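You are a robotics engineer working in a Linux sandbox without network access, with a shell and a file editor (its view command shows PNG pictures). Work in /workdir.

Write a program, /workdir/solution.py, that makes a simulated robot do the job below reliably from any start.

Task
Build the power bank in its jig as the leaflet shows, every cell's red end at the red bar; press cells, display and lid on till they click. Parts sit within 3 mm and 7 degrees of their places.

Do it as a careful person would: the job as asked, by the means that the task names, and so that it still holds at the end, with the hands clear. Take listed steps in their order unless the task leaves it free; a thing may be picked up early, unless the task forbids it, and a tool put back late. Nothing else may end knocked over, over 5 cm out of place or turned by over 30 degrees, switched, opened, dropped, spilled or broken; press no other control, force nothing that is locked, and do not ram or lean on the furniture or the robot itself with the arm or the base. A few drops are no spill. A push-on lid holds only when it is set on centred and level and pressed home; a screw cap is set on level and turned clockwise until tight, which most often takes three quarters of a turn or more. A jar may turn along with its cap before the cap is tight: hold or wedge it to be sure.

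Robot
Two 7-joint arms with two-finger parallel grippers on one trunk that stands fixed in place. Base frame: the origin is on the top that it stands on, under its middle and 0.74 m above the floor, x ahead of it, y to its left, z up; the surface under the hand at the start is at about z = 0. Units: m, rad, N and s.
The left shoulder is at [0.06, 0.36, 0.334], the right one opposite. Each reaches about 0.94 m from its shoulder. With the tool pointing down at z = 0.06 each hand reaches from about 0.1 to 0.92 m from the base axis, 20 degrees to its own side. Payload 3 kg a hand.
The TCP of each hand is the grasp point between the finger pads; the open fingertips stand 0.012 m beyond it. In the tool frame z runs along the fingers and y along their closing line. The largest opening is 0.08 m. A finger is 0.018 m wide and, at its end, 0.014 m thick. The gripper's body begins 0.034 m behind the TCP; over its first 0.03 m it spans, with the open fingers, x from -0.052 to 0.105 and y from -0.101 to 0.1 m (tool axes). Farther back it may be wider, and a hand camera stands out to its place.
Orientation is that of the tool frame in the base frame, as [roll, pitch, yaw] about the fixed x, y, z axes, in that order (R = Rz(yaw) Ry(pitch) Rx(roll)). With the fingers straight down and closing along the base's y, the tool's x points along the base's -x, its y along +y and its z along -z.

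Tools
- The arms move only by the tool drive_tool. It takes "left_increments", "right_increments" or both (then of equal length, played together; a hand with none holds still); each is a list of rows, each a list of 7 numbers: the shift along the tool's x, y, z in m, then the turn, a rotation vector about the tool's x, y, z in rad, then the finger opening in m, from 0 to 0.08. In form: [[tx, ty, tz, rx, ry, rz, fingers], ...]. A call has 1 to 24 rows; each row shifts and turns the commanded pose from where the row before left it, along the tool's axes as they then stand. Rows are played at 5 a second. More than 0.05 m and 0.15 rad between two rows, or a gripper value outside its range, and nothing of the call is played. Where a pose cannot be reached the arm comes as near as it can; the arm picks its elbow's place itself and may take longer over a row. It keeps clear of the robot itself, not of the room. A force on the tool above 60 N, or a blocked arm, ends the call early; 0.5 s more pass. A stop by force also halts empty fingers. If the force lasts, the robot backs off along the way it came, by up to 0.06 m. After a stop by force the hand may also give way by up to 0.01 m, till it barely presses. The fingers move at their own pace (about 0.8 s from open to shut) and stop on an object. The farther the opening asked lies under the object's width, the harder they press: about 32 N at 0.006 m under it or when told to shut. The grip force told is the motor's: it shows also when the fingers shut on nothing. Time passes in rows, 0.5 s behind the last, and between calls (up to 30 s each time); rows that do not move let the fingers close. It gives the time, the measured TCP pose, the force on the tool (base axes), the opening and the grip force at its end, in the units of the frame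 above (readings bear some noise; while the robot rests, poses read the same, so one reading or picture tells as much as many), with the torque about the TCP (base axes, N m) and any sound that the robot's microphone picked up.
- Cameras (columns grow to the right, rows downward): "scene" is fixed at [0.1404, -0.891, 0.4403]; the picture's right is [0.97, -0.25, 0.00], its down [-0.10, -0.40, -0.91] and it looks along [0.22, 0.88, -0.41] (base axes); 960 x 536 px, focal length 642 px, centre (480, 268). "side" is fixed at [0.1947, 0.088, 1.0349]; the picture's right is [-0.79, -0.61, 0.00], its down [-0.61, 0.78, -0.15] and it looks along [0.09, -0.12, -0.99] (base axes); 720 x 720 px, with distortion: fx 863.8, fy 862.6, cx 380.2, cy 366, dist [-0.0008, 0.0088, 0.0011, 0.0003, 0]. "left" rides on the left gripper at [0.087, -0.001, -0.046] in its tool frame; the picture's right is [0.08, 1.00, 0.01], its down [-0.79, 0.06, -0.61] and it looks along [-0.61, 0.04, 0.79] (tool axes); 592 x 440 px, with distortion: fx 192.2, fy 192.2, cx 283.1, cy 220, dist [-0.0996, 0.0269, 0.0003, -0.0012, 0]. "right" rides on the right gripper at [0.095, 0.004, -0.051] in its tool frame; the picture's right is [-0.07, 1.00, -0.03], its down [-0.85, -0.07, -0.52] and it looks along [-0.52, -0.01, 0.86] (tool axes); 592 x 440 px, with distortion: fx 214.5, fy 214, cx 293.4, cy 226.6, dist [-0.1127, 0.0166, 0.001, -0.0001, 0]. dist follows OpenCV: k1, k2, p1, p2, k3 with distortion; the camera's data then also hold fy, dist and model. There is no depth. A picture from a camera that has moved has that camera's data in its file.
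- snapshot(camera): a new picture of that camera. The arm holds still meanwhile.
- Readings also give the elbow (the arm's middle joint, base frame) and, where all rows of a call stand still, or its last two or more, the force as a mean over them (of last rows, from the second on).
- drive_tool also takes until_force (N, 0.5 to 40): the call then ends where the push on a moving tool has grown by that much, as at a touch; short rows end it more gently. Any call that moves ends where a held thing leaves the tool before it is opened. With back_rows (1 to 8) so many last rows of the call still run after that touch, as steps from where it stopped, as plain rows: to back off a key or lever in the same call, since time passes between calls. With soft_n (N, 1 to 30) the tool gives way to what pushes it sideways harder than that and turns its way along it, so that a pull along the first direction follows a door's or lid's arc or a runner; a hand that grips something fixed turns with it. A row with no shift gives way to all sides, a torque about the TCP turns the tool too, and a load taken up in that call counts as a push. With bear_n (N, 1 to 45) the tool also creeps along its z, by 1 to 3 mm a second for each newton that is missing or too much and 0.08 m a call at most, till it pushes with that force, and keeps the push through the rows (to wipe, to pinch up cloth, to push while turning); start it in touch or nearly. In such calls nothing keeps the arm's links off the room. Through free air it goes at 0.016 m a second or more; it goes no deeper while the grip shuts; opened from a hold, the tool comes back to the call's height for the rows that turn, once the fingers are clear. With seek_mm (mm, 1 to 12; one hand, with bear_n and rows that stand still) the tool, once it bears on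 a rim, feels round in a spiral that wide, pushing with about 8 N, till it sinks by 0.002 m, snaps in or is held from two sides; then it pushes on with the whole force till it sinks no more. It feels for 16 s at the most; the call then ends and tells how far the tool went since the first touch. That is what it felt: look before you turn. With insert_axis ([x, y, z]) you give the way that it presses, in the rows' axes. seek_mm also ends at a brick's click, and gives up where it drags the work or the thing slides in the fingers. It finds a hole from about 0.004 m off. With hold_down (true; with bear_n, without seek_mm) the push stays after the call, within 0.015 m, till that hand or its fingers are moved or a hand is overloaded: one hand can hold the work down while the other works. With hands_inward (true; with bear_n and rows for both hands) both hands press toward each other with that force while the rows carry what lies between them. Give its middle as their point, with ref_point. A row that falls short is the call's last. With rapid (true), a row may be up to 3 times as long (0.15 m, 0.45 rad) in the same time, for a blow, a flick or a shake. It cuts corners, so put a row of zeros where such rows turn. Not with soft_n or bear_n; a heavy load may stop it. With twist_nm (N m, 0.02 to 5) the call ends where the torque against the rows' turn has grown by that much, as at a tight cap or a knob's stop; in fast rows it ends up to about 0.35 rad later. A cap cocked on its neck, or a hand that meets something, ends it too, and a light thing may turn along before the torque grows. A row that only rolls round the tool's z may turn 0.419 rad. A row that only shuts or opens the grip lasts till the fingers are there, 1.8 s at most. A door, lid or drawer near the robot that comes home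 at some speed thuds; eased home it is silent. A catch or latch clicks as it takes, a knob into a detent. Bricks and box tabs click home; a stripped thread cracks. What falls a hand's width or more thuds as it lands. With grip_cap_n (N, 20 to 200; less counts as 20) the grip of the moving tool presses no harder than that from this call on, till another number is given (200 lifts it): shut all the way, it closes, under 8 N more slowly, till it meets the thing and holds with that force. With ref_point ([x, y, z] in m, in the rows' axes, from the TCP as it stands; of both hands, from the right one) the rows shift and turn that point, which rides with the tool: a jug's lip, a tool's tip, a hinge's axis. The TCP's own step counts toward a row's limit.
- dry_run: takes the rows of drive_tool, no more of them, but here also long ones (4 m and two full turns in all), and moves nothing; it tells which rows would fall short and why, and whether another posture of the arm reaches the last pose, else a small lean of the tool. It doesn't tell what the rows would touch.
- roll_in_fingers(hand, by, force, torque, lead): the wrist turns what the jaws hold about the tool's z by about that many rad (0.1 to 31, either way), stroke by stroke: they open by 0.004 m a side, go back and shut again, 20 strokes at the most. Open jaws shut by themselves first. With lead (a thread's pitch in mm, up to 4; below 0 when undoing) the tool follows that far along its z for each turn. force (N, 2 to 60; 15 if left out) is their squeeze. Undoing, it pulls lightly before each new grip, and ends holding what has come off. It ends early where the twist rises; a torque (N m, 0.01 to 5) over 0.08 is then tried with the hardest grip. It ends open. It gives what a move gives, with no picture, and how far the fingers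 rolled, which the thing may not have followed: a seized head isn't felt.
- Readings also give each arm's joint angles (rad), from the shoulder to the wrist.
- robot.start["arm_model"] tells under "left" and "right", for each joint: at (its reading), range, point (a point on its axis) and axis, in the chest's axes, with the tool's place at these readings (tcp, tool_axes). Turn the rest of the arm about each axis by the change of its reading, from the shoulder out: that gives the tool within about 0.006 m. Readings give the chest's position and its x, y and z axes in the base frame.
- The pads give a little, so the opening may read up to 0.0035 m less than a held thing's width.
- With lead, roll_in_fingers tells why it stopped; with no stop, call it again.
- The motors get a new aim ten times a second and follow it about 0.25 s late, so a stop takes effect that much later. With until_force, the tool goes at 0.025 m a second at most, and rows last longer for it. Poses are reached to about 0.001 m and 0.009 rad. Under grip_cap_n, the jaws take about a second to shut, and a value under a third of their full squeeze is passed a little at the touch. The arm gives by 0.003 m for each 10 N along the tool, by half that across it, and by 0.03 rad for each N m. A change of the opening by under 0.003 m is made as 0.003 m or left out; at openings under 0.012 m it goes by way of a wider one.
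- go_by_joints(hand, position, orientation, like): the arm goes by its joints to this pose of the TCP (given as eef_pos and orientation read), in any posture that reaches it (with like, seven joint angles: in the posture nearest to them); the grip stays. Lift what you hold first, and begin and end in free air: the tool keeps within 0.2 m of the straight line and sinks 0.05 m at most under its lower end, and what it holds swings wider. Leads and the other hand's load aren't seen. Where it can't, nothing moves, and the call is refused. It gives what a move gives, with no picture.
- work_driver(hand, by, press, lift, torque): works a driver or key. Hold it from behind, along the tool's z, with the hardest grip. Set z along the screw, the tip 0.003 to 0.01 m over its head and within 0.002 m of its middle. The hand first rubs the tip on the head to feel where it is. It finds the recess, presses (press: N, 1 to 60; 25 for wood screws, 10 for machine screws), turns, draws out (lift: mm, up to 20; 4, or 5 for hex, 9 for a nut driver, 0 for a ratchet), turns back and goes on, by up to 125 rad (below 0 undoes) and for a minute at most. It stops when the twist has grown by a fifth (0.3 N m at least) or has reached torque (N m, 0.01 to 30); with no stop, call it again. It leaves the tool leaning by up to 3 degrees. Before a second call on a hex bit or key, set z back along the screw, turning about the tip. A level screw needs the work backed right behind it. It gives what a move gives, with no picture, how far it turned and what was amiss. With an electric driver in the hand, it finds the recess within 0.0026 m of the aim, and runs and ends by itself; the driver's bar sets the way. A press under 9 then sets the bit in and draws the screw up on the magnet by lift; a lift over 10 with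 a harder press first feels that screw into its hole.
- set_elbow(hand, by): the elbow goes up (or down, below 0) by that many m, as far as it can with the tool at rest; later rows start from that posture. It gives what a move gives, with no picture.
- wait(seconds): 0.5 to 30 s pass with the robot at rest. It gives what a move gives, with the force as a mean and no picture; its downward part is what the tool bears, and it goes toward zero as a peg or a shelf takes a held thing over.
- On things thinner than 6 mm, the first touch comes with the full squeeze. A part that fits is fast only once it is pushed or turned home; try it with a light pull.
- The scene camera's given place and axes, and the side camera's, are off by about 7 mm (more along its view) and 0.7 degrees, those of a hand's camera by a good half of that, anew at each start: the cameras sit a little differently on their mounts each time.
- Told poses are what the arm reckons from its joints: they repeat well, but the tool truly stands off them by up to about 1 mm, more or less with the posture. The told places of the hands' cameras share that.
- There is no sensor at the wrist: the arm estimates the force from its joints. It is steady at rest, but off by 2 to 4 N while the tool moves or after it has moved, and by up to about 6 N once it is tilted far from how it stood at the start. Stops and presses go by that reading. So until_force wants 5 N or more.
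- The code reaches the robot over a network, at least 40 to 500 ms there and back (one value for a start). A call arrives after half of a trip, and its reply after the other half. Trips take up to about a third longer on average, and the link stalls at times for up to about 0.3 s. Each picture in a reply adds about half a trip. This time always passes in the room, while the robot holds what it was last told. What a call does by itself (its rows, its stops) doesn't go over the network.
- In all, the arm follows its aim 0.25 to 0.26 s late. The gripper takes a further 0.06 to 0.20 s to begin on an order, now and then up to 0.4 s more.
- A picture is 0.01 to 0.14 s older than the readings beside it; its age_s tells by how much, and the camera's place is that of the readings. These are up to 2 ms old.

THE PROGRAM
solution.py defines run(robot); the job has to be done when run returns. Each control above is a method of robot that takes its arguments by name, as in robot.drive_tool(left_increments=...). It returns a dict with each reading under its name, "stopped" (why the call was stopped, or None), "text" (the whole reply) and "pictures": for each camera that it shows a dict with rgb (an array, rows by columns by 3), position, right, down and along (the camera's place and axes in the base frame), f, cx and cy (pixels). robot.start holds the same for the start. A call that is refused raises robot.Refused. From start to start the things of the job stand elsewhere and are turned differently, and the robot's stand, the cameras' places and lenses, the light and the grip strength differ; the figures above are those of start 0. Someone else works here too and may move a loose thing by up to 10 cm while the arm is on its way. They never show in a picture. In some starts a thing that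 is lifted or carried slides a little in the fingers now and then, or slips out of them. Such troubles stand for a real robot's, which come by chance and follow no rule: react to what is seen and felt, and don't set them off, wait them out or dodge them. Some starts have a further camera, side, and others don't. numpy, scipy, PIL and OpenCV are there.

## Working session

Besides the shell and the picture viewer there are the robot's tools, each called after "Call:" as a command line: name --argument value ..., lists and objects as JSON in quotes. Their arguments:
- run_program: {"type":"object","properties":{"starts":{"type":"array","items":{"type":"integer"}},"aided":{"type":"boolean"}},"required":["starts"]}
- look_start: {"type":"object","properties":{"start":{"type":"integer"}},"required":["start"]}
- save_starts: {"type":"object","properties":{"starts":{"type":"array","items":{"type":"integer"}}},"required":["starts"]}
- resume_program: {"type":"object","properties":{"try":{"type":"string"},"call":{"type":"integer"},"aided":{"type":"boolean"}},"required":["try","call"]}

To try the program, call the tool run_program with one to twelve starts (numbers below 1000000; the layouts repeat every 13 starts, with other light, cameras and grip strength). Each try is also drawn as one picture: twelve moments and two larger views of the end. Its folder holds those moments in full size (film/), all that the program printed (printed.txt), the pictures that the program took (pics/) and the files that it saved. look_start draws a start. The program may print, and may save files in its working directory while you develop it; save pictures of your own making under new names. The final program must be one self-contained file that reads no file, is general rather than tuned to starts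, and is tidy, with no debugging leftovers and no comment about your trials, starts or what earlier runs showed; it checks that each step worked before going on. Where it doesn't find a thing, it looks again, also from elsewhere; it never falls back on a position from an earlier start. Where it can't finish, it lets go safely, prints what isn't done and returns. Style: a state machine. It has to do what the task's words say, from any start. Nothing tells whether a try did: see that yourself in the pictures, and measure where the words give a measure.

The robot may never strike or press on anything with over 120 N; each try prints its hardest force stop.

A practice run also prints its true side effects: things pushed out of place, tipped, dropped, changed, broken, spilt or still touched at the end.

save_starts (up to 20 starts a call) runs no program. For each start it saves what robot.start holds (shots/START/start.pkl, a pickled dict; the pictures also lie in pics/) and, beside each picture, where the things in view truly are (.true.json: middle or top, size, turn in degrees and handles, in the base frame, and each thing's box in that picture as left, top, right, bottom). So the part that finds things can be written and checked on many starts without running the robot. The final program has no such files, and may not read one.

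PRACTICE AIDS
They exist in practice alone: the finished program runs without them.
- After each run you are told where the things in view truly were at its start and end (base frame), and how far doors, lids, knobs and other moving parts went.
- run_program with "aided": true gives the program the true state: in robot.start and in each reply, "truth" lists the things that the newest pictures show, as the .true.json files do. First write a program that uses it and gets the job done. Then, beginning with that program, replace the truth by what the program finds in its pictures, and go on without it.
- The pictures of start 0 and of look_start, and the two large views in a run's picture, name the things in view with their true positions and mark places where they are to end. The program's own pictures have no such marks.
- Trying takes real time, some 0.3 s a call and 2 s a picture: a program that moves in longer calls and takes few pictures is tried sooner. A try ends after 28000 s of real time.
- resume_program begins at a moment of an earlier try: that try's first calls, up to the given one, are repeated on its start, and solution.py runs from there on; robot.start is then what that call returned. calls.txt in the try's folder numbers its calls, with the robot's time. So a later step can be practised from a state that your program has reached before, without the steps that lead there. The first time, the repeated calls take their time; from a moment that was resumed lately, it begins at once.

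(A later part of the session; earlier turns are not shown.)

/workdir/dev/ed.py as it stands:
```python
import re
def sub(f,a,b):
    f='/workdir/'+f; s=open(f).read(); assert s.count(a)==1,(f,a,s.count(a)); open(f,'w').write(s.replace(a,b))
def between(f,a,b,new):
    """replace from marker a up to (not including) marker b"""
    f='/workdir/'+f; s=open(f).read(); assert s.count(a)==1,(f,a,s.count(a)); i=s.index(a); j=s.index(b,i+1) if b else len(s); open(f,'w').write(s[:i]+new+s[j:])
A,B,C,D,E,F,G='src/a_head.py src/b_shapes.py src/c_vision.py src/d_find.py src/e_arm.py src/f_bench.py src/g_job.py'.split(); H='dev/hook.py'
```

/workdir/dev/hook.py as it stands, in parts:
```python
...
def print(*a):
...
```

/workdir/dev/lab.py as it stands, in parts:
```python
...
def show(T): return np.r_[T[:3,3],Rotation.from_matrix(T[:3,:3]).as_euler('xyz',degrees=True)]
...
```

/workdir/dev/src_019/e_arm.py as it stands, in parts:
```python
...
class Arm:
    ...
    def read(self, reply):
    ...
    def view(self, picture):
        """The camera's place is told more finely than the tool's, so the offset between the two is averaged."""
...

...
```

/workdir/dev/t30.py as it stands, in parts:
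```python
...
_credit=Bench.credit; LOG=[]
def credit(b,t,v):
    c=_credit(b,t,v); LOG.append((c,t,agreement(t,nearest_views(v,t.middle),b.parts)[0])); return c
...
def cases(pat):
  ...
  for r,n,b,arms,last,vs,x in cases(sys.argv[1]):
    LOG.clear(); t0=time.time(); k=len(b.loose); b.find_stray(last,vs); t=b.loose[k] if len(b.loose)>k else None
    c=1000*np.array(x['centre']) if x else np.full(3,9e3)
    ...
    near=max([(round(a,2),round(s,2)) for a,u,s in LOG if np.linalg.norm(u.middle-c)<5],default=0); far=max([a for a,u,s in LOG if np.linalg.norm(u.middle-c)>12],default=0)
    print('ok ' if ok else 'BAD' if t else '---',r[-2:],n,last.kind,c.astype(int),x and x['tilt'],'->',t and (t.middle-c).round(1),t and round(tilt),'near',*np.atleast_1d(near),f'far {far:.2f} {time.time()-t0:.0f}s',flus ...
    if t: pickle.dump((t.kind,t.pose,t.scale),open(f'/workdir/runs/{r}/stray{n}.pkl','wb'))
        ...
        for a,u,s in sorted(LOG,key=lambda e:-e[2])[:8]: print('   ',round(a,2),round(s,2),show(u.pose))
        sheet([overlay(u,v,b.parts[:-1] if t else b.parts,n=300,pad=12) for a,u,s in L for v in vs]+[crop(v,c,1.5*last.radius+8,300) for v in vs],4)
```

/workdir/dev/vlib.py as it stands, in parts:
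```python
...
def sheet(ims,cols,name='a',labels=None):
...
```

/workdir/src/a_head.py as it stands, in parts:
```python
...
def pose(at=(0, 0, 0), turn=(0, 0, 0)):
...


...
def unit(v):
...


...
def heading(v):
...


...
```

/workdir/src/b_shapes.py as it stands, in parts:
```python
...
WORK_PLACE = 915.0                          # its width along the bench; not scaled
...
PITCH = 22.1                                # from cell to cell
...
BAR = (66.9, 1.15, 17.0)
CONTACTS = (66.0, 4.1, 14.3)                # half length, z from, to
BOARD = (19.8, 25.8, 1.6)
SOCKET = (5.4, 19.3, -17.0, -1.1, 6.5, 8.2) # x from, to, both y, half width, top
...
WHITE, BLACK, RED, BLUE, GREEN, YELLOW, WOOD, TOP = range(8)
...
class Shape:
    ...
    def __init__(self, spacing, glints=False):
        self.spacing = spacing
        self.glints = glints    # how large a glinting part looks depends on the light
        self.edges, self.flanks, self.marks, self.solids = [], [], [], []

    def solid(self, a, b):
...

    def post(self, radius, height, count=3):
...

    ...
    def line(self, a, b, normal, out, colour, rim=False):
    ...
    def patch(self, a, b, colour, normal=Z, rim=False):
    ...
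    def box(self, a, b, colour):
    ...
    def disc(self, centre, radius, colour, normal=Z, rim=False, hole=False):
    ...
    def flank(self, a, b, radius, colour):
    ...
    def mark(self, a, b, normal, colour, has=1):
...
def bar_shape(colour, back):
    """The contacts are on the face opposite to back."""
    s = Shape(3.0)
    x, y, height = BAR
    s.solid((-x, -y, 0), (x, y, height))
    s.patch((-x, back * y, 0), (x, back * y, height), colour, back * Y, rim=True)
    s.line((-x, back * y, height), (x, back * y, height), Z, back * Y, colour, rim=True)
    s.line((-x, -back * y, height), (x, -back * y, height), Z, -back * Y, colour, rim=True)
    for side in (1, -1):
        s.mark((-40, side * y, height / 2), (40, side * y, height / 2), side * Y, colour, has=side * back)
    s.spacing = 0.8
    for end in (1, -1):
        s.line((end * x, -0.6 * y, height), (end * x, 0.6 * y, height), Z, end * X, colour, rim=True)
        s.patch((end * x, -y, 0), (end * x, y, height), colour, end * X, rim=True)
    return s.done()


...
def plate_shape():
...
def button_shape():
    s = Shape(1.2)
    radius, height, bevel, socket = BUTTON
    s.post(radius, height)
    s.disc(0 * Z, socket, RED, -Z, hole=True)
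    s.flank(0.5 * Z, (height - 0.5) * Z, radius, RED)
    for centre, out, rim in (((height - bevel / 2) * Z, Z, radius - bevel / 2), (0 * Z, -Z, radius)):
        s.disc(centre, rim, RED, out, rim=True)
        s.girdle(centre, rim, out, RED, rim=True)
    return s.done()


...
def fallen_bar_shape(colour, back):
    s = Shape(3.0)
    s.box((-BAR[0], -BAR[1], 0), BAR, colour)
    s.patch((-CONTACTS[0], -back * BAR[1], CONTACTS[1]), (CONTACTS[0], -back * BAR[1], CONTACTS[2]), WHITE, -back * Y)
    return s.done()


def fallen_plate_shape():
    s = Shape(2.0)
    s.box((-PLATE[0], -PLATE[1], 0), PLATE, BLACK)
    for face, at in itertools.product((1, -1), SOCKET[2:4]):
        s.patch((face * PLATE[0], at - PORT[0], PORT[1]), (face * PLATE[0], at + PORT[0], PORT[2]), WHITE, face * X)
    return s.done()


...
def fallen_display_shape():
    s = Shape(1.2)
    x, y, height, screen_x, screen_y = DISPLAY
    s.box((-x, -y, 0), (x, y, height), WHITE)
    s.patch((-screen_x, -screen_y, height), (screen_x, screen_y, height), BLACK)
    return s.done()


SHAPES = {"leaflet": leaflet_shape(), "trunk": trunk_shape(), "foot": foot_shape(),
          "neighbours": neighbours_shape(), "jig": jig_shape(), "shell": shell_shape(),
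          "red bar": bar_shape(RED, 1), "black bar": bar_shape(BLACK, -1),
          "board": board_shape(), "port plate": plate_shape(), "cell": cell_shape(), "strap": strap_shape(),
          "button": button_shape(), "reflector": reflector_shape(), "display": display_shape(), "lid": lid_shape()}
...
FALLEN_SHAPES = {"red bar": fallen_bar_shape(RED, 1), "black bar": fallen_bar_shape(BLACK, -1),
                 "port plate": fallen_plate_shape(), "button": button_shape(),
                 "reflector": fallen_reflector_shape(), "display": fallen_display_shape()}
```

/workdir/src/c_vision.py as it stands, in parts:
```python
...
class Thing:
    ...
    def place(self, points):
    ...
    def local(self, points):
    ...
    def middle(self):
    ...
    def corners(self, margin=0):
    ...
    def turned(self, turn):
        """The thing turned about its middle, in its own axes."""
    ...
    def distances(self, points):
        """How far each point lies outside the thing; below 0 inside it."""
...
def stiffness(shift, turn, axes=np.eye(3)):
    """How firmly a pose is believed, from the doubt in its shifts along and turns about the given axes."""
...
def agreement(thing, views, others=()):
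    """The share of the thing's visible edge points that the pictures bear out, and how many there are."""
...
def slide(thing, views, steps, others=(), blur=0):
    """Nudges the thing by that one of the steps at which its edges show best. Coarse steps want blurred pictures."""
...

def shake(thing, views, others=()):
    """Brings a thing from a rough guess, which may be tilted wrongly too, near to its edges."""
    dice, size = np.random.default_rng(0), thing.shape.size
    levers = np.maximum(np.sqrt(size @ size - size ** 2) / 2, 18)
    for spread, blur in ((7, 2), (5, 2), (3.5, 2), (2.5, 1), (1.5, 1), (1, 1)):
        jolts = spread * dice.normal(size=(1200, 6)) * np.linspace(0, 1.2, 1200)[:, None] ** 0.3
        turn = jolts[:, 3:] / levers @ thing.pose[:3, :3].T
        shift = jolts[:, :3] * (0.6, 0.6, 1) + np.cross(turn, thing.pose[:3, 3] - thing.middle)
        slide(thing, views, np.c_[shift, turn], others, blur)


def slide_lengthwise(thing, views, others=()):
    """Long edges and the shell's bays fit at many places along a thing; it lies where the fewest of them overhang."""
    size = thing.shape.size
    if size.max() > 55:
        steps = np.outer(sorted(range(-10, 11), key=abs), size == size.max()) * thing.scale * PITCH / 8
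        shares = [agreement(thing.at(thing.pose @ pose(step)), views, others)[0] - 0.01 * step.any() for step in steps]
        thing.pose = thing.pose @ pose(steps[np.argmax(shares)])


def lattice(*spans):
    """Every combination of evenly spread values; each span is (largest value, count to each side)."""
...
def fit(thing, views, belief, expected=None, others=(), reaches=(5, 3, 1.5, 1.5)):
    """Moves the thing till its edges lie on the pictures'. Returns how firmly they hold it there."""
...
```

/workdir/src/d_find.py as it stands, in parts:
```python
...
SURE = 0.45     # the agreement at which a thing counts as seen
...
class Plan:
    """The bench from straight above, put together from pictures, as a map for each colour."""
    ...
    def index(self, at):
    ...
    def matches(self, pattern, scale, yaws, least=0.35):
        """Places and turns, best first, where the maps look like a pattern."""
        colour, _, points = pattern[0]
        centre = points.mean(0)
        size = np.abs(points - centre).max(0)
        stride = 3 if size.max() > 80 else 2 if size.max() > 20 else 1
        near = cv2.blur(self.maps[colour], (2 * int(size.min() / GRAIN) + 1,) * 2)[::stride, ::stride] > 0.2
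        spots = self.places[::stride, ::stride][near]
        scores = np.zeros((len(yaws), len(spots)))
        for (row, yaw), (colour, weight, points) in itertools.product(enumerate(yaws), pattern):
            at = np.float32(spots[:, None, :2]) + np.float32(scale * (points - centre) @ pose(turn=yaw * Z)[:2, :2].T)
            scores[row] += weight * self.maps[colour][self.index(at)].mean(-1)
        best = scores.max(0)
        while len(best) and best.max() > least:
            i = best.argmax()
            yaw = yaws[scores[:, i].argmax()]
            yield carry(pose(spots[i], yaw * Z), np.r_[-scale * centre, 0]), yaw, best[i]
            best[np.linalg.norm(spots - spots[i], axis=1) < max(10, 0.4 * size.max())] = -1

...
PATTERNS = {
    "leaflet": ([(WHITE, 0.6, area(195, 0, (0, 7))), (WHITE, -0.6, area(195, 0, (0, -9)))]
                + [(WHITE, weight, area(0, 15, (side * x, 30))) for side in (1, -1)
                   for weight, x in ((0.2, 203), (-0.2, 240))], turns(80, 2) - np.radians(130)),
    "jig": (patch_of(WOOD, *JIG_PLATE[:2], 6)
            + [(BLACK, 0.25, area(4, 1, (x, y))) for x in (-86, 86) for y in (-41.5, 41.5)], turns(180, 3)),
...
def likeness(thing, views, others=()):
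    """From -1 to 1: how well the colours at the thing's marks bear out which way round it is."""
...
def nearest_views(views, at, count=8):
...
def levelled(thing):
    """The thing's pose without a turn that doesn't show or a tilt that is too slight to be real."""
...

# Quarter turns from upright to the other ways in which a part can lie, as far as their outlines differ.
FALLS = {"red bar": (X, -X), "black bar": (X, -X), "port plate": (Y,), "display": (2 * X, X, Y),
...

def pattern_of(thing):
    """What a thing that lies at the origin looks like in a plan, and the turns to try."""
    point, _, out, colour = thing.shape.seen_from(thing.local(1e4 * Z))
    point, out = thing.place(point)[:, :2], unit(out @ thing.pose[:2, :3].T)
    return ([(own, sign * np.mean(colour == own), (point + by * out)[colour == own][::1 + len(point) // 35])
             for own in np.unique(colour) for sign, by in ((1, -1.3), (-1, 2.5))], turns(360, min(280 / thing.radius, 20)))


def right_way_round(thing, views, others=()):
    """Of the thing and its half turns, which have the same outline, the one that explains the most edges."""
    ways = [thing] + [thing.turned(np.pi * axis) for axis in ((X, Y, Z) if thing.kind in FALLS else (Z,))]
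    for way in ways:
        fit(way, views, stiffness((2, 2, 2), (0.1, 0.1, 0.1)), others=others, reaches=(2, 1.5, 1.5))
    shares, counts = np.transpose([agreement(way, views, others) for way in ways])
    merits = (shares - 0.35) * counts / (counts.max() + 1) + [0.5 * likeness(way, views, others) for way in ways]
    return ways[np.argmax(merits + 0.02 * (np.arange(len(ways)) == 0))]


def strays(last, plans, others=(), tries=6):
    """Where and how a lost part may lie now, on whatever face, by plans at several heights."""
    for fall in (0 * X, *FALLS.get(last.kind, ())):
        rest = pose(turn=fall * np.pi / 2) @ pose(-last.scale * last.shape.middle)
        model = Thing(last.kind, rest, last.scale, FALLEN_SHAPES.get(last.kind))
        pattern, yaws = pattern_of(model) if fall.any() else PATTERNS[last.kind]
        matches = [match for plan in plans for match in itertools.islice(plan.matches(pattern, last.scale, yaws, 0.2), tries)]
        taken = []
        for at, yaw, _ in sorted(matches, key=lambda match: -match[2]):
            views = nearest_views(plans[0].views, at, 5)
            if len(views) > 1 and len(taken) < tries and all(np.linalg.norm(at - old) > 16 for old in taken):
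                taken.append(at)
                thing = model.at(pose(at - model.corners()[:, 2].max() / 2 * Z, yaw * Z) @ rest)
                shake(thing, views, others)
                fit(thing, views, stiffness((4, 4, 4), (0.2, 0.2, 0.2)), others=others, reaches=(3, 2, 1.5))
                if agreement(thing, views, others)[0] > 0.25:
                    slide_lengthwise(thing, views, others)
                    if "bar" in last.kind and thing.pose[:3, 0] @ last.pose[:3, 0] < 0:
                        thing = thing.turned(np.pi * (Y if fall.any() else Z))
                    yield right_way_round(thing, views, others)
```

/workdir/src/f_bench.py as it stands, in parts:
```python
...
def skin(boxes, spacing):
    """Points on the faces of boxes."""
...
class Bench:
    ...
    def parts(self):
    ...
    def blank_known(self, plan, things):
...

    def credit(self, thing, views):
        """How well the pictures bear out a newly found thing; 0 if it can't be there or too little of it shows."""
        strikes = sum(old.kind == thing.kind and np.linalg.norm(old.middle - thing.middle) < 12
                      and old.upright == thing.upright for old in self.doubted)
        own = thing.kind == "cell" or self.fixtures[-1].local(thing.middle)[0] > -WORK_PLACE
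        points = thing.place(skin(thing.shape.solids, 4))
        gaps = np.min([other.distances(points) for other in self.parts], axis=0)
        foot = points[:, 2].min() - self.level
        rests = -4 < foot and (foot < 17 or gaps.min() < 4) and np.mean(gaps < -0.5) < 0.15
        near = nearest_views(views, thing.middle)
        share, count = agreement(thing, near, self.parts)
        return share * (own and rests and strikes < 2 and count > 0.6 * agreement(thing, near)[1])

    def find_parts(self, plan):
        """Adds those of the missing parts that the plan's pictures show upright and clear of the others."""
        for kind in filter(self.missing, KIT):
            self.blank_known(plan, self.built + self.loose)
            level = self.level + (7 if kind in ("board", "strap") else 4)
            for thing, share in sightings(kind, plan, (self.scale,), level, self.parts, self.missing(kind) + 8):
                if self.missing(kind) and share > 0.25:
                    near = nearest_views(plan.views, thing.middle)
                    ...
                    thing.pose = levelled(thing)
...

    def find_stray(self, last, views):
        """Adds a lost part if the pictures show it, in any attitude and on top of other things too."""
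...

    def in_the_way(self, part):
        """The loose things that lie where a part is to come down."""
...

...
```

View /workdir/v/a.png

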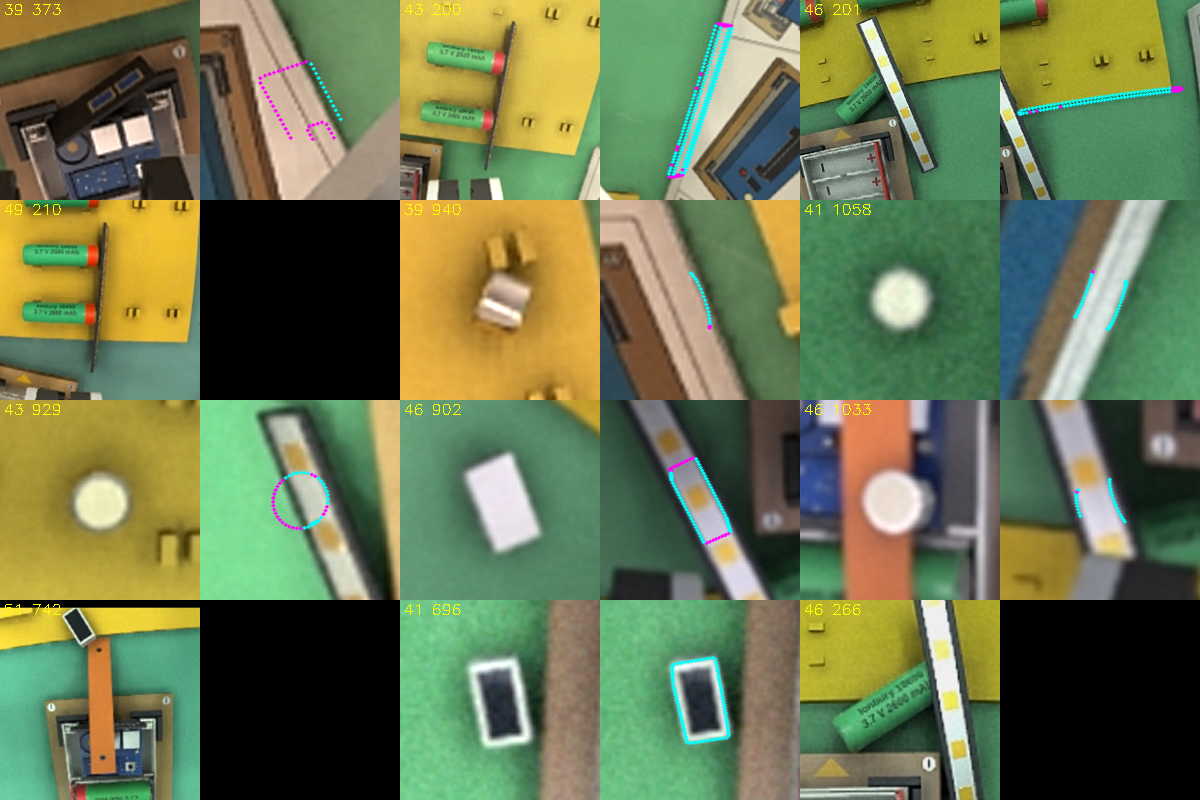

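```bash
cd /workdir && cat > /tmp/e2.py <<'E'
exec(open('/workdir/dev/ed.py').read())
sub(B,'''    s.post(radius, height)
    s.disc(height * Z, lens, WHITE)
    s.flank(''','''    s.post(0.85 * radius, height)
    s.disc(height * Z, lens, WHITE)
    s.flank(''')
sub(B,'''    s.box((-x, -y, 0), (x, y, height), WHITE)
    s.patch((-screen_x, -screen_y, height), (screen_x, screen_y, height), BLACK)
''','''    s.box((-x, -y, 0), (x, y, height), WHITE)
    s.patch((-screen_x, -screen_y, height), (screen_x, screen_y, height), BLACK)
    s.mark((0, -8, height), (0, 8, height), Z, WHITE, has=-1)
    s.mark((0, -8, 0), (0, 8, 0), -Z, WHITE)
''')
sub(B,'''CONTACTS[2]), WHITE, -back * Y)
''','''CONTACTS[2]), WHITE, -back * Y)
    s.marks = list(bar_shape(colour, back).marks)
''')
sub(B,'''WHITE, face * X)
''','''WHITE, face * X)
    s.marks = list(plate_shape().marks)
''')
between(C,'def shake','def slide_lengthwise','''def shake(thing, views, tilted, others=()):
    """Brings a thing from a rough guess near to its edges. The tilt of a tilted one is in doubt too."""
    dice, size = np.random.default_rng(0), thing.shape.size
    levers = np.maximum(np.sqrt(size @ size - size ** 2) / 2, 25)
    for spread, blur in ((7, 2), (5, 2), (3.5, 2), (2.5, 1), (1.5, 1), (1, 1)):
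        jolts = spread * dice.normal(size=(1200, 6)) * np.linspace(0, 1.2, 1200)[:, None] ** 0.3
        turn = jolts[:, 3:] / levers @ thing.pose[:3, :3].T * (tilted, tilted, 1)
        shift = jolts[:, :3] * (0.6, 0.6, 1) + np.cross(turn, thing.pose[:3, 3] - thing.middle)
        slide(thing, views, np.c_[shift, turn], others, blur)


''')
between(D,'# Quarter turns from upright','def pattern_of','''# Quarter turns from upright to the other ways in which a part can lie or lean, as far as their outlines differ.
FALLS = {"red bar": (X, -X, X / 3, -X / 3), "black bar": (X, -X, X / 3, -X / 3), "port plate": (Y, Y / 3, -Y / 3),
         "display": (2 * X, X, Y), "reflector": (X,), "button": (X,), "strap": (Y / 5,), "cell": (X / 4, -X / 4)}


''')
sub(D,'if thing.kind in FALLS else','if thing.kind in FALLEN_SHAPES else')
sub(D,'((1, -1.3), (-1, 2.5))','((1, -1.5), (-1, 4))')
between(D,'def strays',None,'''def guesses_at(last, plans, within, count=4):
    """Rough places of a lost part on each of its faces, by plans at several heights."""
    for fall in (0 * X, *FALLS.get(last.kind, ())):
        rest = pose(turn=fall * np.pi / 2) @ pose(-last.scale * last.shape.middle)
        model = Thing(last.kind, rest, last.scale, FALLEN_SHAPES.get(last.kind) if fall.any() else None)
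        pattern, yaws = pattern_of(model) if np.abs(fall).max() > 0.5 else PATTERNS[last.kind]
        matches = [match for plan in plans for match in itertools.islice(plan.matches(pattern, last.scale, yaws, 0.15), 40)]
        taken = []
        for at, yaw, _ in sorted(matches, key=lambda match: -match[2]):
            if len(taken) < count and np.linalg.norm((at - last.middle)[:2]) < within:
                if all(np.linalg.norm((at - old) * (1, 1, 0.5)) > max(12, last.radius / 2) for old in taken):
                    taken.append(at)
                    for way in (0, np.pi):
                        yield model.at(pose(at - model.corners()[:, 2].max() / 2 * Z, (yaw + way) * Z) @ rest)


def strays(last, plans, within, others=()):
    """Where and how a lost part may lie now. A bar that shows only its back is taken to have kept its heading."""
    for guess, tilted in itertools.product(guesses_at(last, plans, within), (False, True)):
        thing, views = guess.at(guess.pose), nearest_views(plans[0].views, guess.middle, 5)
        shake(thing, views, tilted, others)
        tilt = 0.2 if tilted else 1e-4
        fit(thing, views, stiffness((4, 4, 4), (tilt, tilt, 0.2)), others=others, reaches=(3, 2, 1.5))
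        if len(views) > 1 and agreement(thing, views, others)[0] > 0.25:
            slide_lengthwise(thing, views, others)
            if "bar" in last.kind and thing.pose[:3, 0] @ last.pose[:3, 0] < 0:
                thing = thing.turned(np.pi * (Z if thing.pose[2, 2] > 0.7 else Y))
            yield right_way_round(thing, views, others, tilt)
''')
sub(D,'def right_way_round(thing, views, others=()):','def right_way_round(thing, views, others=(), tilt=1e-4):')
sub(D,'stiffness((2, 2, 2), (0.1, 0.1, 0.1))','stiffness((2, 2, 2), (tilt, tilt, 0.1))')
sub(D,'if thing.kind in FALLEN_SHAPES else (Z,))]','if thing.shape in FALLEN_SHAPES.values() else (Z,))]')
between(F,'    def credit','    def find_parts','''    def credit(self, thing, views):
        """How well the pictures bear out a newly found thing; 0 if it can't be there or too little of it shows."""
        leaflet, neighbours = self.fixtures[3:5]
        strikes = sum(old.kind == thing.kind and np.linalg.norm(old.middle - thing.middle) < 12
                      and old.upright == thing.upright for old in self.doubted)
        own = thing.kind == "cell" or neighbours.local(thing.middle)[0] > -WORK_PLACE
        printed = leaflet.distances(thing.middle[None])[0] < 6
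        points = thing.place(skin(thing.shape.solids, 4))
        gaps = np.min([other.distances(points) for other in self.parts], axis=0)
        foot = points[:, 2].min() - self.level
        rests = -4 < foot and (foot < 17 or gaps.min() < 4) and np.mean(gaps < -0.5) < 0.15
        near = nearest_views(views, thing.middle)
        share, count = agreement(thing, near, self.parts)
        shows = count > 0.4 * agreement(thing, near)[1] and likeness(thing, near, self.parts) > -0.3
        return share * (strikes < 2 and own and not printed and rests and shows)

''')
between(F,'    def find_stray','    def in_the_way','''    def find_stray(self, last, views, within):
        """Adds a lost part if the pictures show it, on any face and on top of other things too."""
        plans, rated = [Plan(views, self.level + height) for height in (5, 15, 25, 35)], []
        for plan in plans:
            self.blank_known(plan, [thing for thing in self.parts if thing.kind == last.kind])
        for thing in strays(last, plans, within, self.parts):
            thing.pose = levelled(thing)
            squarely = np.abs(thing.pose[2, :3]).max() > 0.999 or abs(thing.pose[2, 2]) < 0.01
            rated.append((self.credit(thing, views) + 0.05 * squarely + 0.05 * thing.upright, thing))
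        credit, thing = max(rated, key=lambda entry: entry[0], default=(0, None))
        self.loose += [thing] * int(credit > SURE)

''')
sub(B,'''    s.solid((-x, -y, 0), (x, y, height))
    s.patch((-screen_x, -screen_y, height), (screen_x, screen_y, height), BLACK)
''','''    s.solid((-x, -y, 0), (x, y, height))
    s.patch((-screen_x, -screen_y, height), (screen_x, screen_y, height), BLACK)
    for side in (1, -1):
        s.mark((side * (x - 0.6), -y + 2, height), (side * (x - 0.6), y - 2, height), Z, WHITE)
''')
sub('dev/t30.py','b.find_stray(last,vs)','b.find_stray(last,vs,190)')
E
python /tmp/e2.py && cd dev && export OMP_NUM_THREADS=1 OPENBLAS_NUM_THREADS=1; (timeout 570 python t30.py '019_*' 'bar|plate|strap|cell' > /tmp/a.txt 2>&1 & timeout 570 python t30.py '019_*' 'button|refl|disp' > /tmp/b.txt 2>&1; wait); cat /tmp/a.txt /tmp/b.txt | sed -E 's/  */ /g; s/^(ok [0-9]+ [0-9]+ [a-z ]+)\[[^]]*\]/\1/; s/^(ok.*)-> \[[^]]*\]/\1>/'
```

```text
ok 39 373 port plate  25 > 30 near 0.55 0.55 far 0.00 20s
ok 39 747 cell  81 > 0 near 0.87 0.87 far 0.35 22s
ok 40 830 port plate  85 > 90 near 0.81 0.81 far 0.61 28s
ok 40 1627 strap  17 > 18 near 0.64 0.64 far 0.25 11s
ok 41 305 cell  162 > 0 near 0.92 0.92 far 0.45 16s
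ok 41 628 strap  2 > 2 near 0.87 0.87 far 0.66 16s
ok 43 200 black bar  21 > 21 near 0.75 0.75 far 0.47 36s
ok 43 621 strap  13 > 20 near 0.84 0.84 far 0.37 13s
ok 44 757 black bar  1 > 0 near 0.72 0.72 far 0.66 40s
ok 45 293 port plate  79 > 80 near 0.86 0.86 far 0.26 28s
ok 45 372 cell  27 > 10 near 0.71 0.71 far 0.00 13s
BAD 45 748 cell [310 47 10] 28 -> [116.7 296.2 -10.1] 0 near 0 far 0.77 18s
BAD 45 1241 cell [299 6 18] 88 -> [ 4.7 47.7 0.5] 0 near 0.53 0.53 far 0.61 20s
BAD 46 201 black bar [380 98 9] 87 -> [68.8 16.6 -6.9] 18 near 0.41 0.41 far 0.59 47s
BAD 46 266 cell [355 110 4] 29 -> [-111.8 -35.2 -2.3] 0 near 0 far 0.42 8s
ok 46 400 port plate  90 > 90 near 0.99 0.99 far 0.46 26s
ok 46 782 strap  3 > 3 near 0.82 0.82 far 0.00 15s
ok 47 276 port plate  0 > 0 near 0.88 0.88 far 0.35 20s
ok 47 363 cell  38 > 0 near 0.88 0.88 far 0.44 13s
ok 47 509 cell  27 > 0 near 0.87 0.87 far 0.48 10s
ok 47 671 strap  0 > 0 near 0.85 0.85 far 0.00 15s
BAD 48 228 black bar [295 88 20] 90 -> [-6.7 1.4 -6.8] 0 near 0 far 0.51 46s
ok 48 397 cell  36 > 0 near 0.81 0.81 far 0.00 12s
ok 48 1460 cell  18 > 16 near 0.78 0.78 far 0.75 18s
ok 48 2049 strap  1 > 0 near 0.9 0.9 far 0.29 12s
ok 39 858 display  171 > 180 near 0.89 0.89 far 0.79 16s
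ok 39 902 reflector  0 > 0 near 0.97 0.97 far 0.00 7s
BAD 39 940 reflector [ 271 -256 11] 89 -> [-0.4 0.7 0.7] 0 near 0.87 0.87 far 0.00 7s
ok 39 1007 button  0 > 0 near 0.84 0.84 far 0.00 5s
ok 39 1044 button  0 > 0 near 0.88 0.88 far 0.42 6s
ok 39 1098 button  83 > 90 near 0.77 0.77 far 0.00 7s
ok 40 1689 display  37 > 25 near 0.63 0.63 far 0.47 23s
ok 40 1772 button  90 > 90 near 0.87 0.87 far 0.30 5s
ok 40 1823 button  90 > 90 near 0.86 0.86 far 0.40 7s
ok 41 663 display  0 > 0 near 0.99 0.99 far 0.00 12s
BAD 41 696 display [397 59 2] 0 -> [-0. -3.8 10.7] 0 near 0.7 0.7 far 0.46 15s
ok 41 1058 reflector  0 > 0 near 0.94 0.94 far 0.00 7s
ok 41 1120 button  0 > 0 near 0.69 0.69 far 0.00 7s
BAD 41 1155 button [211 -69 3] 180 -> [-0.1 0.3 1.5] 0 near 0.87 0.87 far 0.00 8s
ok 43 665 display  0 > 0 near 0.99 0.99 far 0.48 20s
ok 43 929 reflector  0 > 0 near 0.96 0.96 far 0.33 10s
ok 43 1007 button  90 > 90 near 0.79 0.79 far 0.54 8s
ok 46 840 display  0 > 0 near 0.73 0.73 far 0.30 16s
BAD 46 902 display [ 445 -123 -3] 180 -> [-139.2 41.7 14. ] 24 near 0.57 0.57 far 0.73 22s
ok 46 1033 reflector  3 > 0 near 0.98 0.98 far 0.78 9s
ok 46 1149 button  90 > 90 near 0.9 0.9 far 0.44 7s
ok 47 711 reflector  0 > 0 near 0.9 0.9 far 0.41 10s
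BAD 47 750 reflector [ 327 -298 8] 90 -> [ 2.9 2.4 -4.1] 52 near 0.56 0.56 far 0.00 7s
BAD 47 796 button [ 485 -196 2] 90 -> [-1.1 2.8 -1.5] 0 near 0.44 0.44 far 0.00 6s
ok 48 2263 button  0 > 0 near 0.59 0.59 far 0.00 7s
BAD 48 2293 button [497 50 4] 0 -> [-190.7 -13.9 26.7] 0 near 0 far 0.38 10s
ok 50 996 display  0 > 0 near 0.99 0.99 far 0.51 20s
ok 50 1035 display  0 > 0 near 0.99 0.99 far 0.58 19s
ok 50 1322 reflector  0 > 0 near 0.91 0.91 far 0.00 7s
ok 50 1376 button  0 > 0 near 0.78 0.78 far 0.00 5s
ok 50 1412 button  90 > 90 near 0.9 0.9 far 0.58 7s
ok 51 862 reflector  0 > 0 near 0.76 0.76 far 0.28 7s
ok 51 898 reflector  0 > 0 near 0.89 0.89 far 0.00 5s
```

```bash
cd /workdir/dev && cat > t32.py <<'E'
__name__='x'; exec(open('t30.py').read())
for r,n,b,arms,last,vs,x in cases(sys.argv[1]):
    c=1000*np.array(x['centre']); plans=[Plan(vs,b.level+h) for h in (5,15,25,35)]
    for p in plans: b.blank_known(p,[t for t in b.parts if t.kind==last.kind])
    for g in list(guesses_at(last,plans,190))[::2]:
        if np.linalg.norm(g.middle-c)<45:
            t=g.at(g.pose); shake(t,vs,True,b.parts); m=t.middle-c; fit(t,vs,stiffness((4,4,4),(.2,.2,.2)),others=b.parts,reaches=(3,2,1.5))
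            print((g.middle-c).round(),show(g.pose)[3:].round(),'->',m.round(),(t.middle-c).round(),show(t.pose)[3:].round(),round(agreement(t,vs,b.parts)[0],2),round(likeness(t,vs,b.parts),2))
    i,j=plans[0].index(c[:2]); cut=lambda a:cv2.resize(a[i-60:i+60,j-60:j+60],(280,280))
    sheet([cut(np.clip(p.rgb*1.2,0,255).astype(np.uint8)) for p in plans]+[cut((255*np.dstack([p.maps[WHITE],p.maps[BLACK],p.maps[RED]])).astype(np.uint8)) for p in plans],4)
E
python t32.py 019_start48 bar 228; python t32.py 019_start41 disp 696;python t32.py 019_start46 disp 902; python t32.py 019_start46 bar 201
```

```text
[ -7.  -1. -12.] [ 0.  0. 90.] -> [-8.  6. -6.] [-9.  3. -6.] [12. -3. 92.] 0.87 0.22
[ 15. -10.   2.] [90.  0. 89.] -> [ 14. -14.   2.] [ 13. -13.   1.] [86. -4. 92.] 0.37 0.56
[ 13. -10.   2.] [-90.   0. -88.] -> [14.  1.  1.] [13.  1.  1.] [-97.   3. -88.] 0.64 -0.51
[-16.  41.   2.] [-90.   0.   4.] -> [-24.  41. -16.] [-23.  39. -13.] [-69.   0.   4.] 0.25 -0.55
[ -7.  -1. -12.] [30.  0. 90.] -> [-15.   5.  -3.] [-13.   4.  -3.] [54. -4. 92.] 0.36 0.53
[ -7.  -1. -12.] [-30.   0.  90.] -> [-9.  0. -8.] [-9.  0. -6.] [12. -3. 92.] 0.6 0.23
[ 0.  1. -3.] [0. 0. 9.] -> [-6.  5.  0.] [-5.  4. -1.] [ 3.  9. -3.] 0.47 -0.92
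[ 0. -9. 27.] [0. 0. 9.] -> [  3. -10.  21.] [ 1. -6. 13.] [-2. -2.  6.] 0.35 -0.39
[ 0. -9. 27.] [ 180.    0. -170.] -> [0. 0. 5.] [-0. -0.  7.] [ 149.   -4. -169.] 0.68 -0.96
[  0. -15.  24.] [90.  0.  0.] -> [ 1. -8. 18.] [ 0. -6. 15.] [80. -5.  7.] 0.44 0.6
[ 0.  1. -2.] [ 180.    0. -113.] -> [-0.  1.  2.] [-0.  1.  0.] [ 177.    6. -114.] 0.65 0.98
[ 8.  2. -6.] [  0.   0. 102.] -> [ 6.  2. -8.] [ 5.  3. -7.] [  8. -14. 105.] 0.97 0.98
[ 1. -2. 18.] [ 90.   0. -72.] -> [-0. -1.  0.] [ 0. -0.  0.] [ 84.  14. -75.] 0.86 0.99
[ 10. -36.  18.] [ 90.   0. 105.] -> [  7. -30.  -8.] [  7. -30.  -7.] [ 90. -14. 105.] 0.47 0.98
[14.  2. -2.] [-90.   0. -77.] -> [ 7.  9. -2.] [ 8.  9. -3.] [-144.   14.  -75.] 0.59 -0.71
[-18.  24.  -2.] [-90.   0. -81.] -> [-14.  20.  -2.] [-15.  21.  -1.] [-87.  -4. -87.] 0.31 -0.11
[ 8.  2. -6.] [ 30.   0. 102.] -> [-0. -0. -1.] [-1. -1.  0.] [ 90. -14. 105.] 0.69 0.99
[ 8.  2. -6.] [-30.   0. 102.] -> [ 8.  3. -3.] [ 9.  3. -5.] [-28. -14. 105.] 0.59 -0.56
```

View /workdir/v/a.png

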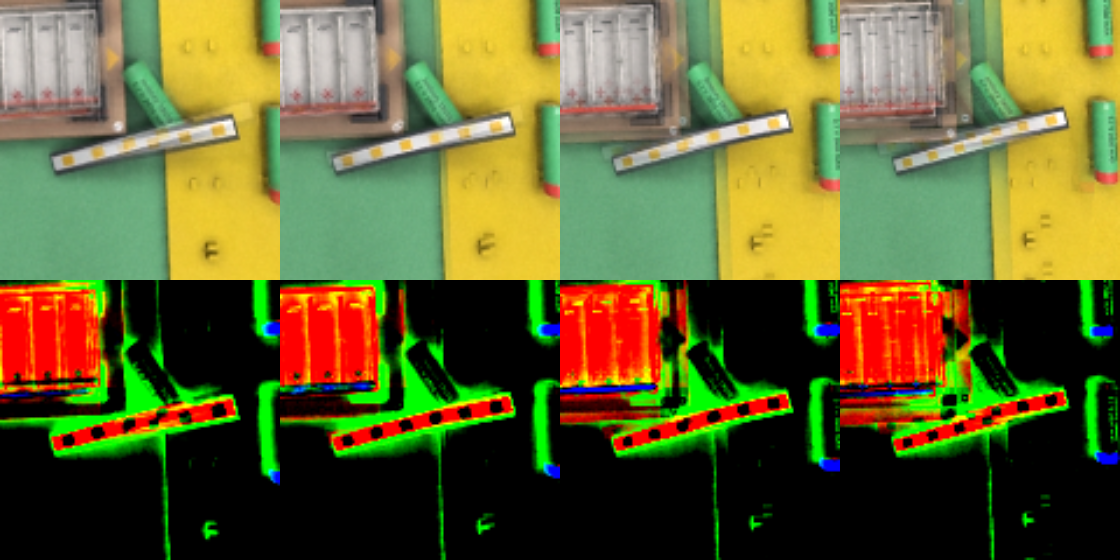

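```bash
cd /workdir && cat > /tmp/e3.py <<'E'
exec(open('/workdir/dev/ed.py').read())
sub(C,'''def shake(thing, views, tilted, others=()):
    """Brings a thing from a rough guess near to its edges. The tilt of a tilted one is in doubt too."""''','''def shake(thing, views, others=()):
    """Brings a thing from a rough guess, which may be tilted wrongly too, near to its edges."""''')
sub(C,' * (tilted, tilted, 1)','')
sub(B,'CONTACTS = (66.0, 4.1, 14.3)                # half length, z from, to','CONTACTS = (66.0, 4.1, 14.3)                # half length, z from, to\nPAD = (4.0, 5.6, 12.8)                      # half width, z from, to')
sub(B,'''    s.patch((-CONTACTS[0], -back * BAR[1], CONTACTS[1]), (CONTACTS[0], -back * BAR[1], CONTACTS[2]), WHITE, -back * Y)
''','''    face = -back * BAR[1]
    s.patch((-CONTACTS[0], face, CONTACTS[1]), (CONTACTS[0], face, CONTACTS[2]), WHITE, -back * Y)
    for at in (np.arange(6) - 2.5) * PITCH:
        for side in (1, -1):
            s.line((at + side * PAD[0], face, PAD[1]), (at + side * PAD[0], face, PAD[2]), -back * Y, side * X, YELLOW)
''')
sub(D,'''            best[np.linalg.norm(spots - spots[i], axis=1) < max(10, 0.4 * size.max())] = -1''',
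'''            best[(np.abs((spots - spots[i]) @ pose(turn=yaw * Z)[:3, :2]) < np.maximum(9, 0.6 * size)).all(1)] = -1''')
between(D,'def right_way_round',None,'''def evidence(thing, views, others=()):
    """The length of edge that the thing explains in a picture, beyond what chance would."""
    share, count = agreement(thing, views, others)
    return (share - 0.35 + 0.3 * min(likeness(thing, views, others), 0)) * count * thing.shape.spacing / max(len(views), 1)


def right_way_round(thing, views, others=(), tilt=1e-4):
    """Of the thing and its half turns, which have the same outline, the one that explains the most."""
    ways = [thing] + [thing.turned(np.pi * axis) for axis in ((X, Y, Z) if thing.shape in FALLEN_SHAPES.values() else (Z,))]
    for way in ways:
        fit(way, views, stiffness((2, 2, 2), (tilt, tilt, 0.1)), others=others, reaches=(2, 1.5, 1.5))
    return max(ways, key=lambda way: evidence(way, views, others) * (1.03 if way is thing else 1))


def guesses_at(last, plans, within, count=4):
    """Rough places of a lost part on each of its faces, by plans at several heights."""
    yield last
    for fall in (0 * X, *FALLS.get(last.kind, ())):
        rest = pose(turn=fall * np.pi / 2) @ pose(-last.scale * last.shape.middle)
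        model = Thing(last.kind, rest, last.scale, FALLEN_SHAPES.get(last.kind))
        pattern, yaws = pattern_of(model) if np.abs(fall).max() > 0.5 else PATTERNS[last.kind]
        matches = [match for plan in plans for match in itertools.islice(plan.matches(pattern, last.scale, yaws, 0.15), 60)]
        taken = []
        for at, yaw, _ in sorted(matches, key=lambda match: -match[2]):
            apart = all(np.linalg.norm((at - old) * (1, 1, 0.4)) > 10 for old in taken)
            if apart and len(taken) < count and np.linalg.norm((at - last.middle)[:2]) < within:
                taken.append(at)
                for way in (0, np.pi):
                    placed = pose(at - model.corners()[:, 2].max() / 2 * Z, (yaw + way) * Z) @ rest
                    for shape in {model.shape, model.shape if fall.any() else SHAPES[last.kind]}:
                        yield Thing(last.kind, placed, last.scale, shape)


def strays(last, plans, within, others=()):
    """Where and how a lost part may lie now. A bar that shows only its back is taken to have kept its heading."""
    for guess, tilt in itertools.product(guesses_at(last, plans, within), (1e-4, 0.2)):
        thing, views = guess.at(guess.pose), nearest_views(plans[0].views, guess.middle, 5)
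        if tilt > 0.1:
            shake(thing, views, others)
        else:
            slide(thing, views, lattice((4.5, 3), (4.5, 3), (8, 4), (0, 0), (0, 0), (2 / thing.radius, 1)), others)
        fit(thing, views, stiffness((4, 4, 4), (tilt, tilt, 0.2)), others=others, reaches=(3, 2, 1.5))
        if len(views) > 1 and agreement(thing, views, others)[0] > 0.3:
            slide_lengthwise(thing, views, others)
            if "bar" in last.kind and thing.pose[:3, 0] @ last.pose[:3, 0] < 0:
                thing = thing.turned(np.pi * (Z if thing.pose[2, 2] > 0.7 else Y))
            yield right_way_round(thing, views, others, tilt)
''')
sub(B,'''        self.spacing = spacing
        self.glints''','''        self.spacing = self.usual_spacing = spacing
        self.glints''')
sub(D,'thing.shape.spacing /','thing.shape.usual_spacing /')
between(F,'    def find_stray','    def in_the_way','''    def find_stray(self, last, views, within):
        """A lost part as the pictures show it, on any face and on top of other things too; None if they don't."""
        plans, rated = [Plan(views, self.level + height) for height in (5, 15, 25, 35)], []
        for plan in plans:
            self.blank_known(plan, [thing for thing in self.parts if thing.kind == last.kind])
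        for found in strays(last, plans, within, self.parts):
            found.pose = levelled(found)
            thing = Thing(found.kind, found.pose, found.scale, None if found.upright else FALLEN_SHAPES.get(found.kind))
            if self.credit(thing, views) > SURE:
                squarely = np.abs(thing.pose[2, :3]).max() > 0.999 or abs(thing.pose[2, 2]) < 0.01
                rated.append((evidence(found, nearest_views(views, found.middle), self.parts) * (1 + 0.1 * squarely), thing))
        return max(rated, key=lambda entry: entry[0], default=(0, None))[1]

    def forget_moved(self, views):
        """Strikes off the loose things that the pictures should show and don't."""
        for thing in list(self.loose):
            near = [view for view in nearest_views(views, thing.middle, 3) if unit(view.eye - thing.middle)[2] > 0.8]
            share, count = agreement(thing, near, self.parts)
            if share < 0.25 and count > 0.7 * agreement(thing, near)[1]:
                self.loose.remove(thing)

''')
sub('dev/t30.py','k=len(b.loose); b.find_stray(last,vs,190); t=b.loose[k] if len(b.loose)>k else None','k=list(b.loose); b.forget_moved(vs); gone=[u.kind for u in k if u not in b.loose]; t=b.find_stray(last,vs,190)')
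sub('dev/t30.py',"s',flush=True)","s',*gone,flush=True)")
sub('dev/t30.py','b.parts[:-1] if t else b.parts','b.parts')
E
python /tmp/e3.py && cd dev && export OMP_NUM_THREADS=1 OPENBLAS_NUM_THREADS=1; (timeout 570 python t30.py '019_*' 'bar|plate|strap' > /tmp/a.txt 2>&1 & timeout 570 python t30.py '019_*' 'button|refl|disp' > /tmp/b.txt 2>&1; wait); cat /tmp/a.txt /tmp/b.txt | sed -E 's/  */ /g; s/^(ok [0-9]+ [0-9]+ [a-z ]+)\[[^]]*\]/\1/; s/^(ok.*)-> \[[^]]*\]/\1>/; s/^(ok.*) near.*[0-9]s/\1/' | paste -sd'|'
```

```text
BAD 39 373 port plate [ 306 -161 18] 25 -> [-0.5 0.8 2.5] 143 near 0.5 0.5 far 0.00 23s|ok 40 830 port plate  85 > 90|ok 40 1627 strap  17 > 18|ok 41 628 strap  2 > 2|ok 43 200 black bar  21 > 21|ok 43 621 strap  13 > 20 black bar|ok 44 757 black bar  1 > 0|ok 45 293 port plate  79 > 80|ok 46 201 black bar  87 > 90 cell|ok 46 400 port plate  90 > 90|ok 46 782 strap  3 > 3|ok 47 276 port plate  0 > 0|ok 47 671 strap  0 > 0|BAD 48 228 black bar [295 88 20] 90 -> [ 9.9 0.2 -4.3] 33 near 0 far 0.65 46s|ok 48 2049 strap  1 > 0 button|BAD 49 210 black bar [336 196 5] 19 -> [ 131.2 -178.9 -1.9] 90 near 0.79 0.79 far 0.53 42s|ok 50 225 black bar  91 > 90|ok 50 956 strap  12 > 12 cell black bar|ok 51 309 port plate  0 > 0|ok 51 742 strap  23 > 24|ok 39 858 display  171 > 180 button|ok 39 902 reflector  0 > 0 button|BAD 39 940 reflector [ 271 -256 11] 89 -> [-0.4 0.7 0.7] 0 near 0.89 0.89 far 0.00 8s button|ok 39 1007 button  0 > 0|ok 39 1044 button  0 > 0|ok 39 1098 button  83 > 90|ok 40 1689 display  37 > 37|ok 40 1772 button  90 > 90|ok 40 1823 button  90 > 90 port plate|ok 41 663 display  0 > 0|ok 41 696 display  0 > 0|ok 41 1058 reflector  0 > 0|ok 41 1120 button  0 > 0|ok 41 1155 button  180 > 180|ok 43 665 display  0 > 0|ok 43 929 reflector  0 > 0|ok 43 1007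 button  90 > 90 black bar|ok 46 840 display  0 > 0|BAD 46 902 display [ 445 -123 -3] 180 -> [-50.7 196.3 4. ] 90 near 0.57 0.57 far 0.73 23s|ok 46 1033 reflector  3 > 0|ok 46 1149 button  90 > 90 display|ok 47 711 reflector  0 > 0|BAD 47 750 reflector [ 327 -298 8] 90 -> [-0.3 -0.5 0.6] 0 near 0.5 0.5 far 0.00 8s|--- 47 796 button [ 485 -196 2] 90 -> None None near 0.0 0.46 far 0.00 7s|BAD 48 2263 button [446 21 4] 0 -> [-0.5 2.7 1.4] 90 near 0.66 0.66 far 0.41 10s|BAD 48 2293 button [497 50 4] 0 -> [-60.9 -15.1 8.3] 26 near 0 far 0.53 12s cell|ok 50 996 display  0 > 0 black bar|ok 50 1035 display  0 > 0 black bar|ok 50 1322 reflector  0 > 0 black bar|ok 50 1376 button  0 > 0|ok 50 1412 button  90 > 90|ok 51 862 reflector  0 > 0|ok 51 898 reflector  0 > 0
```

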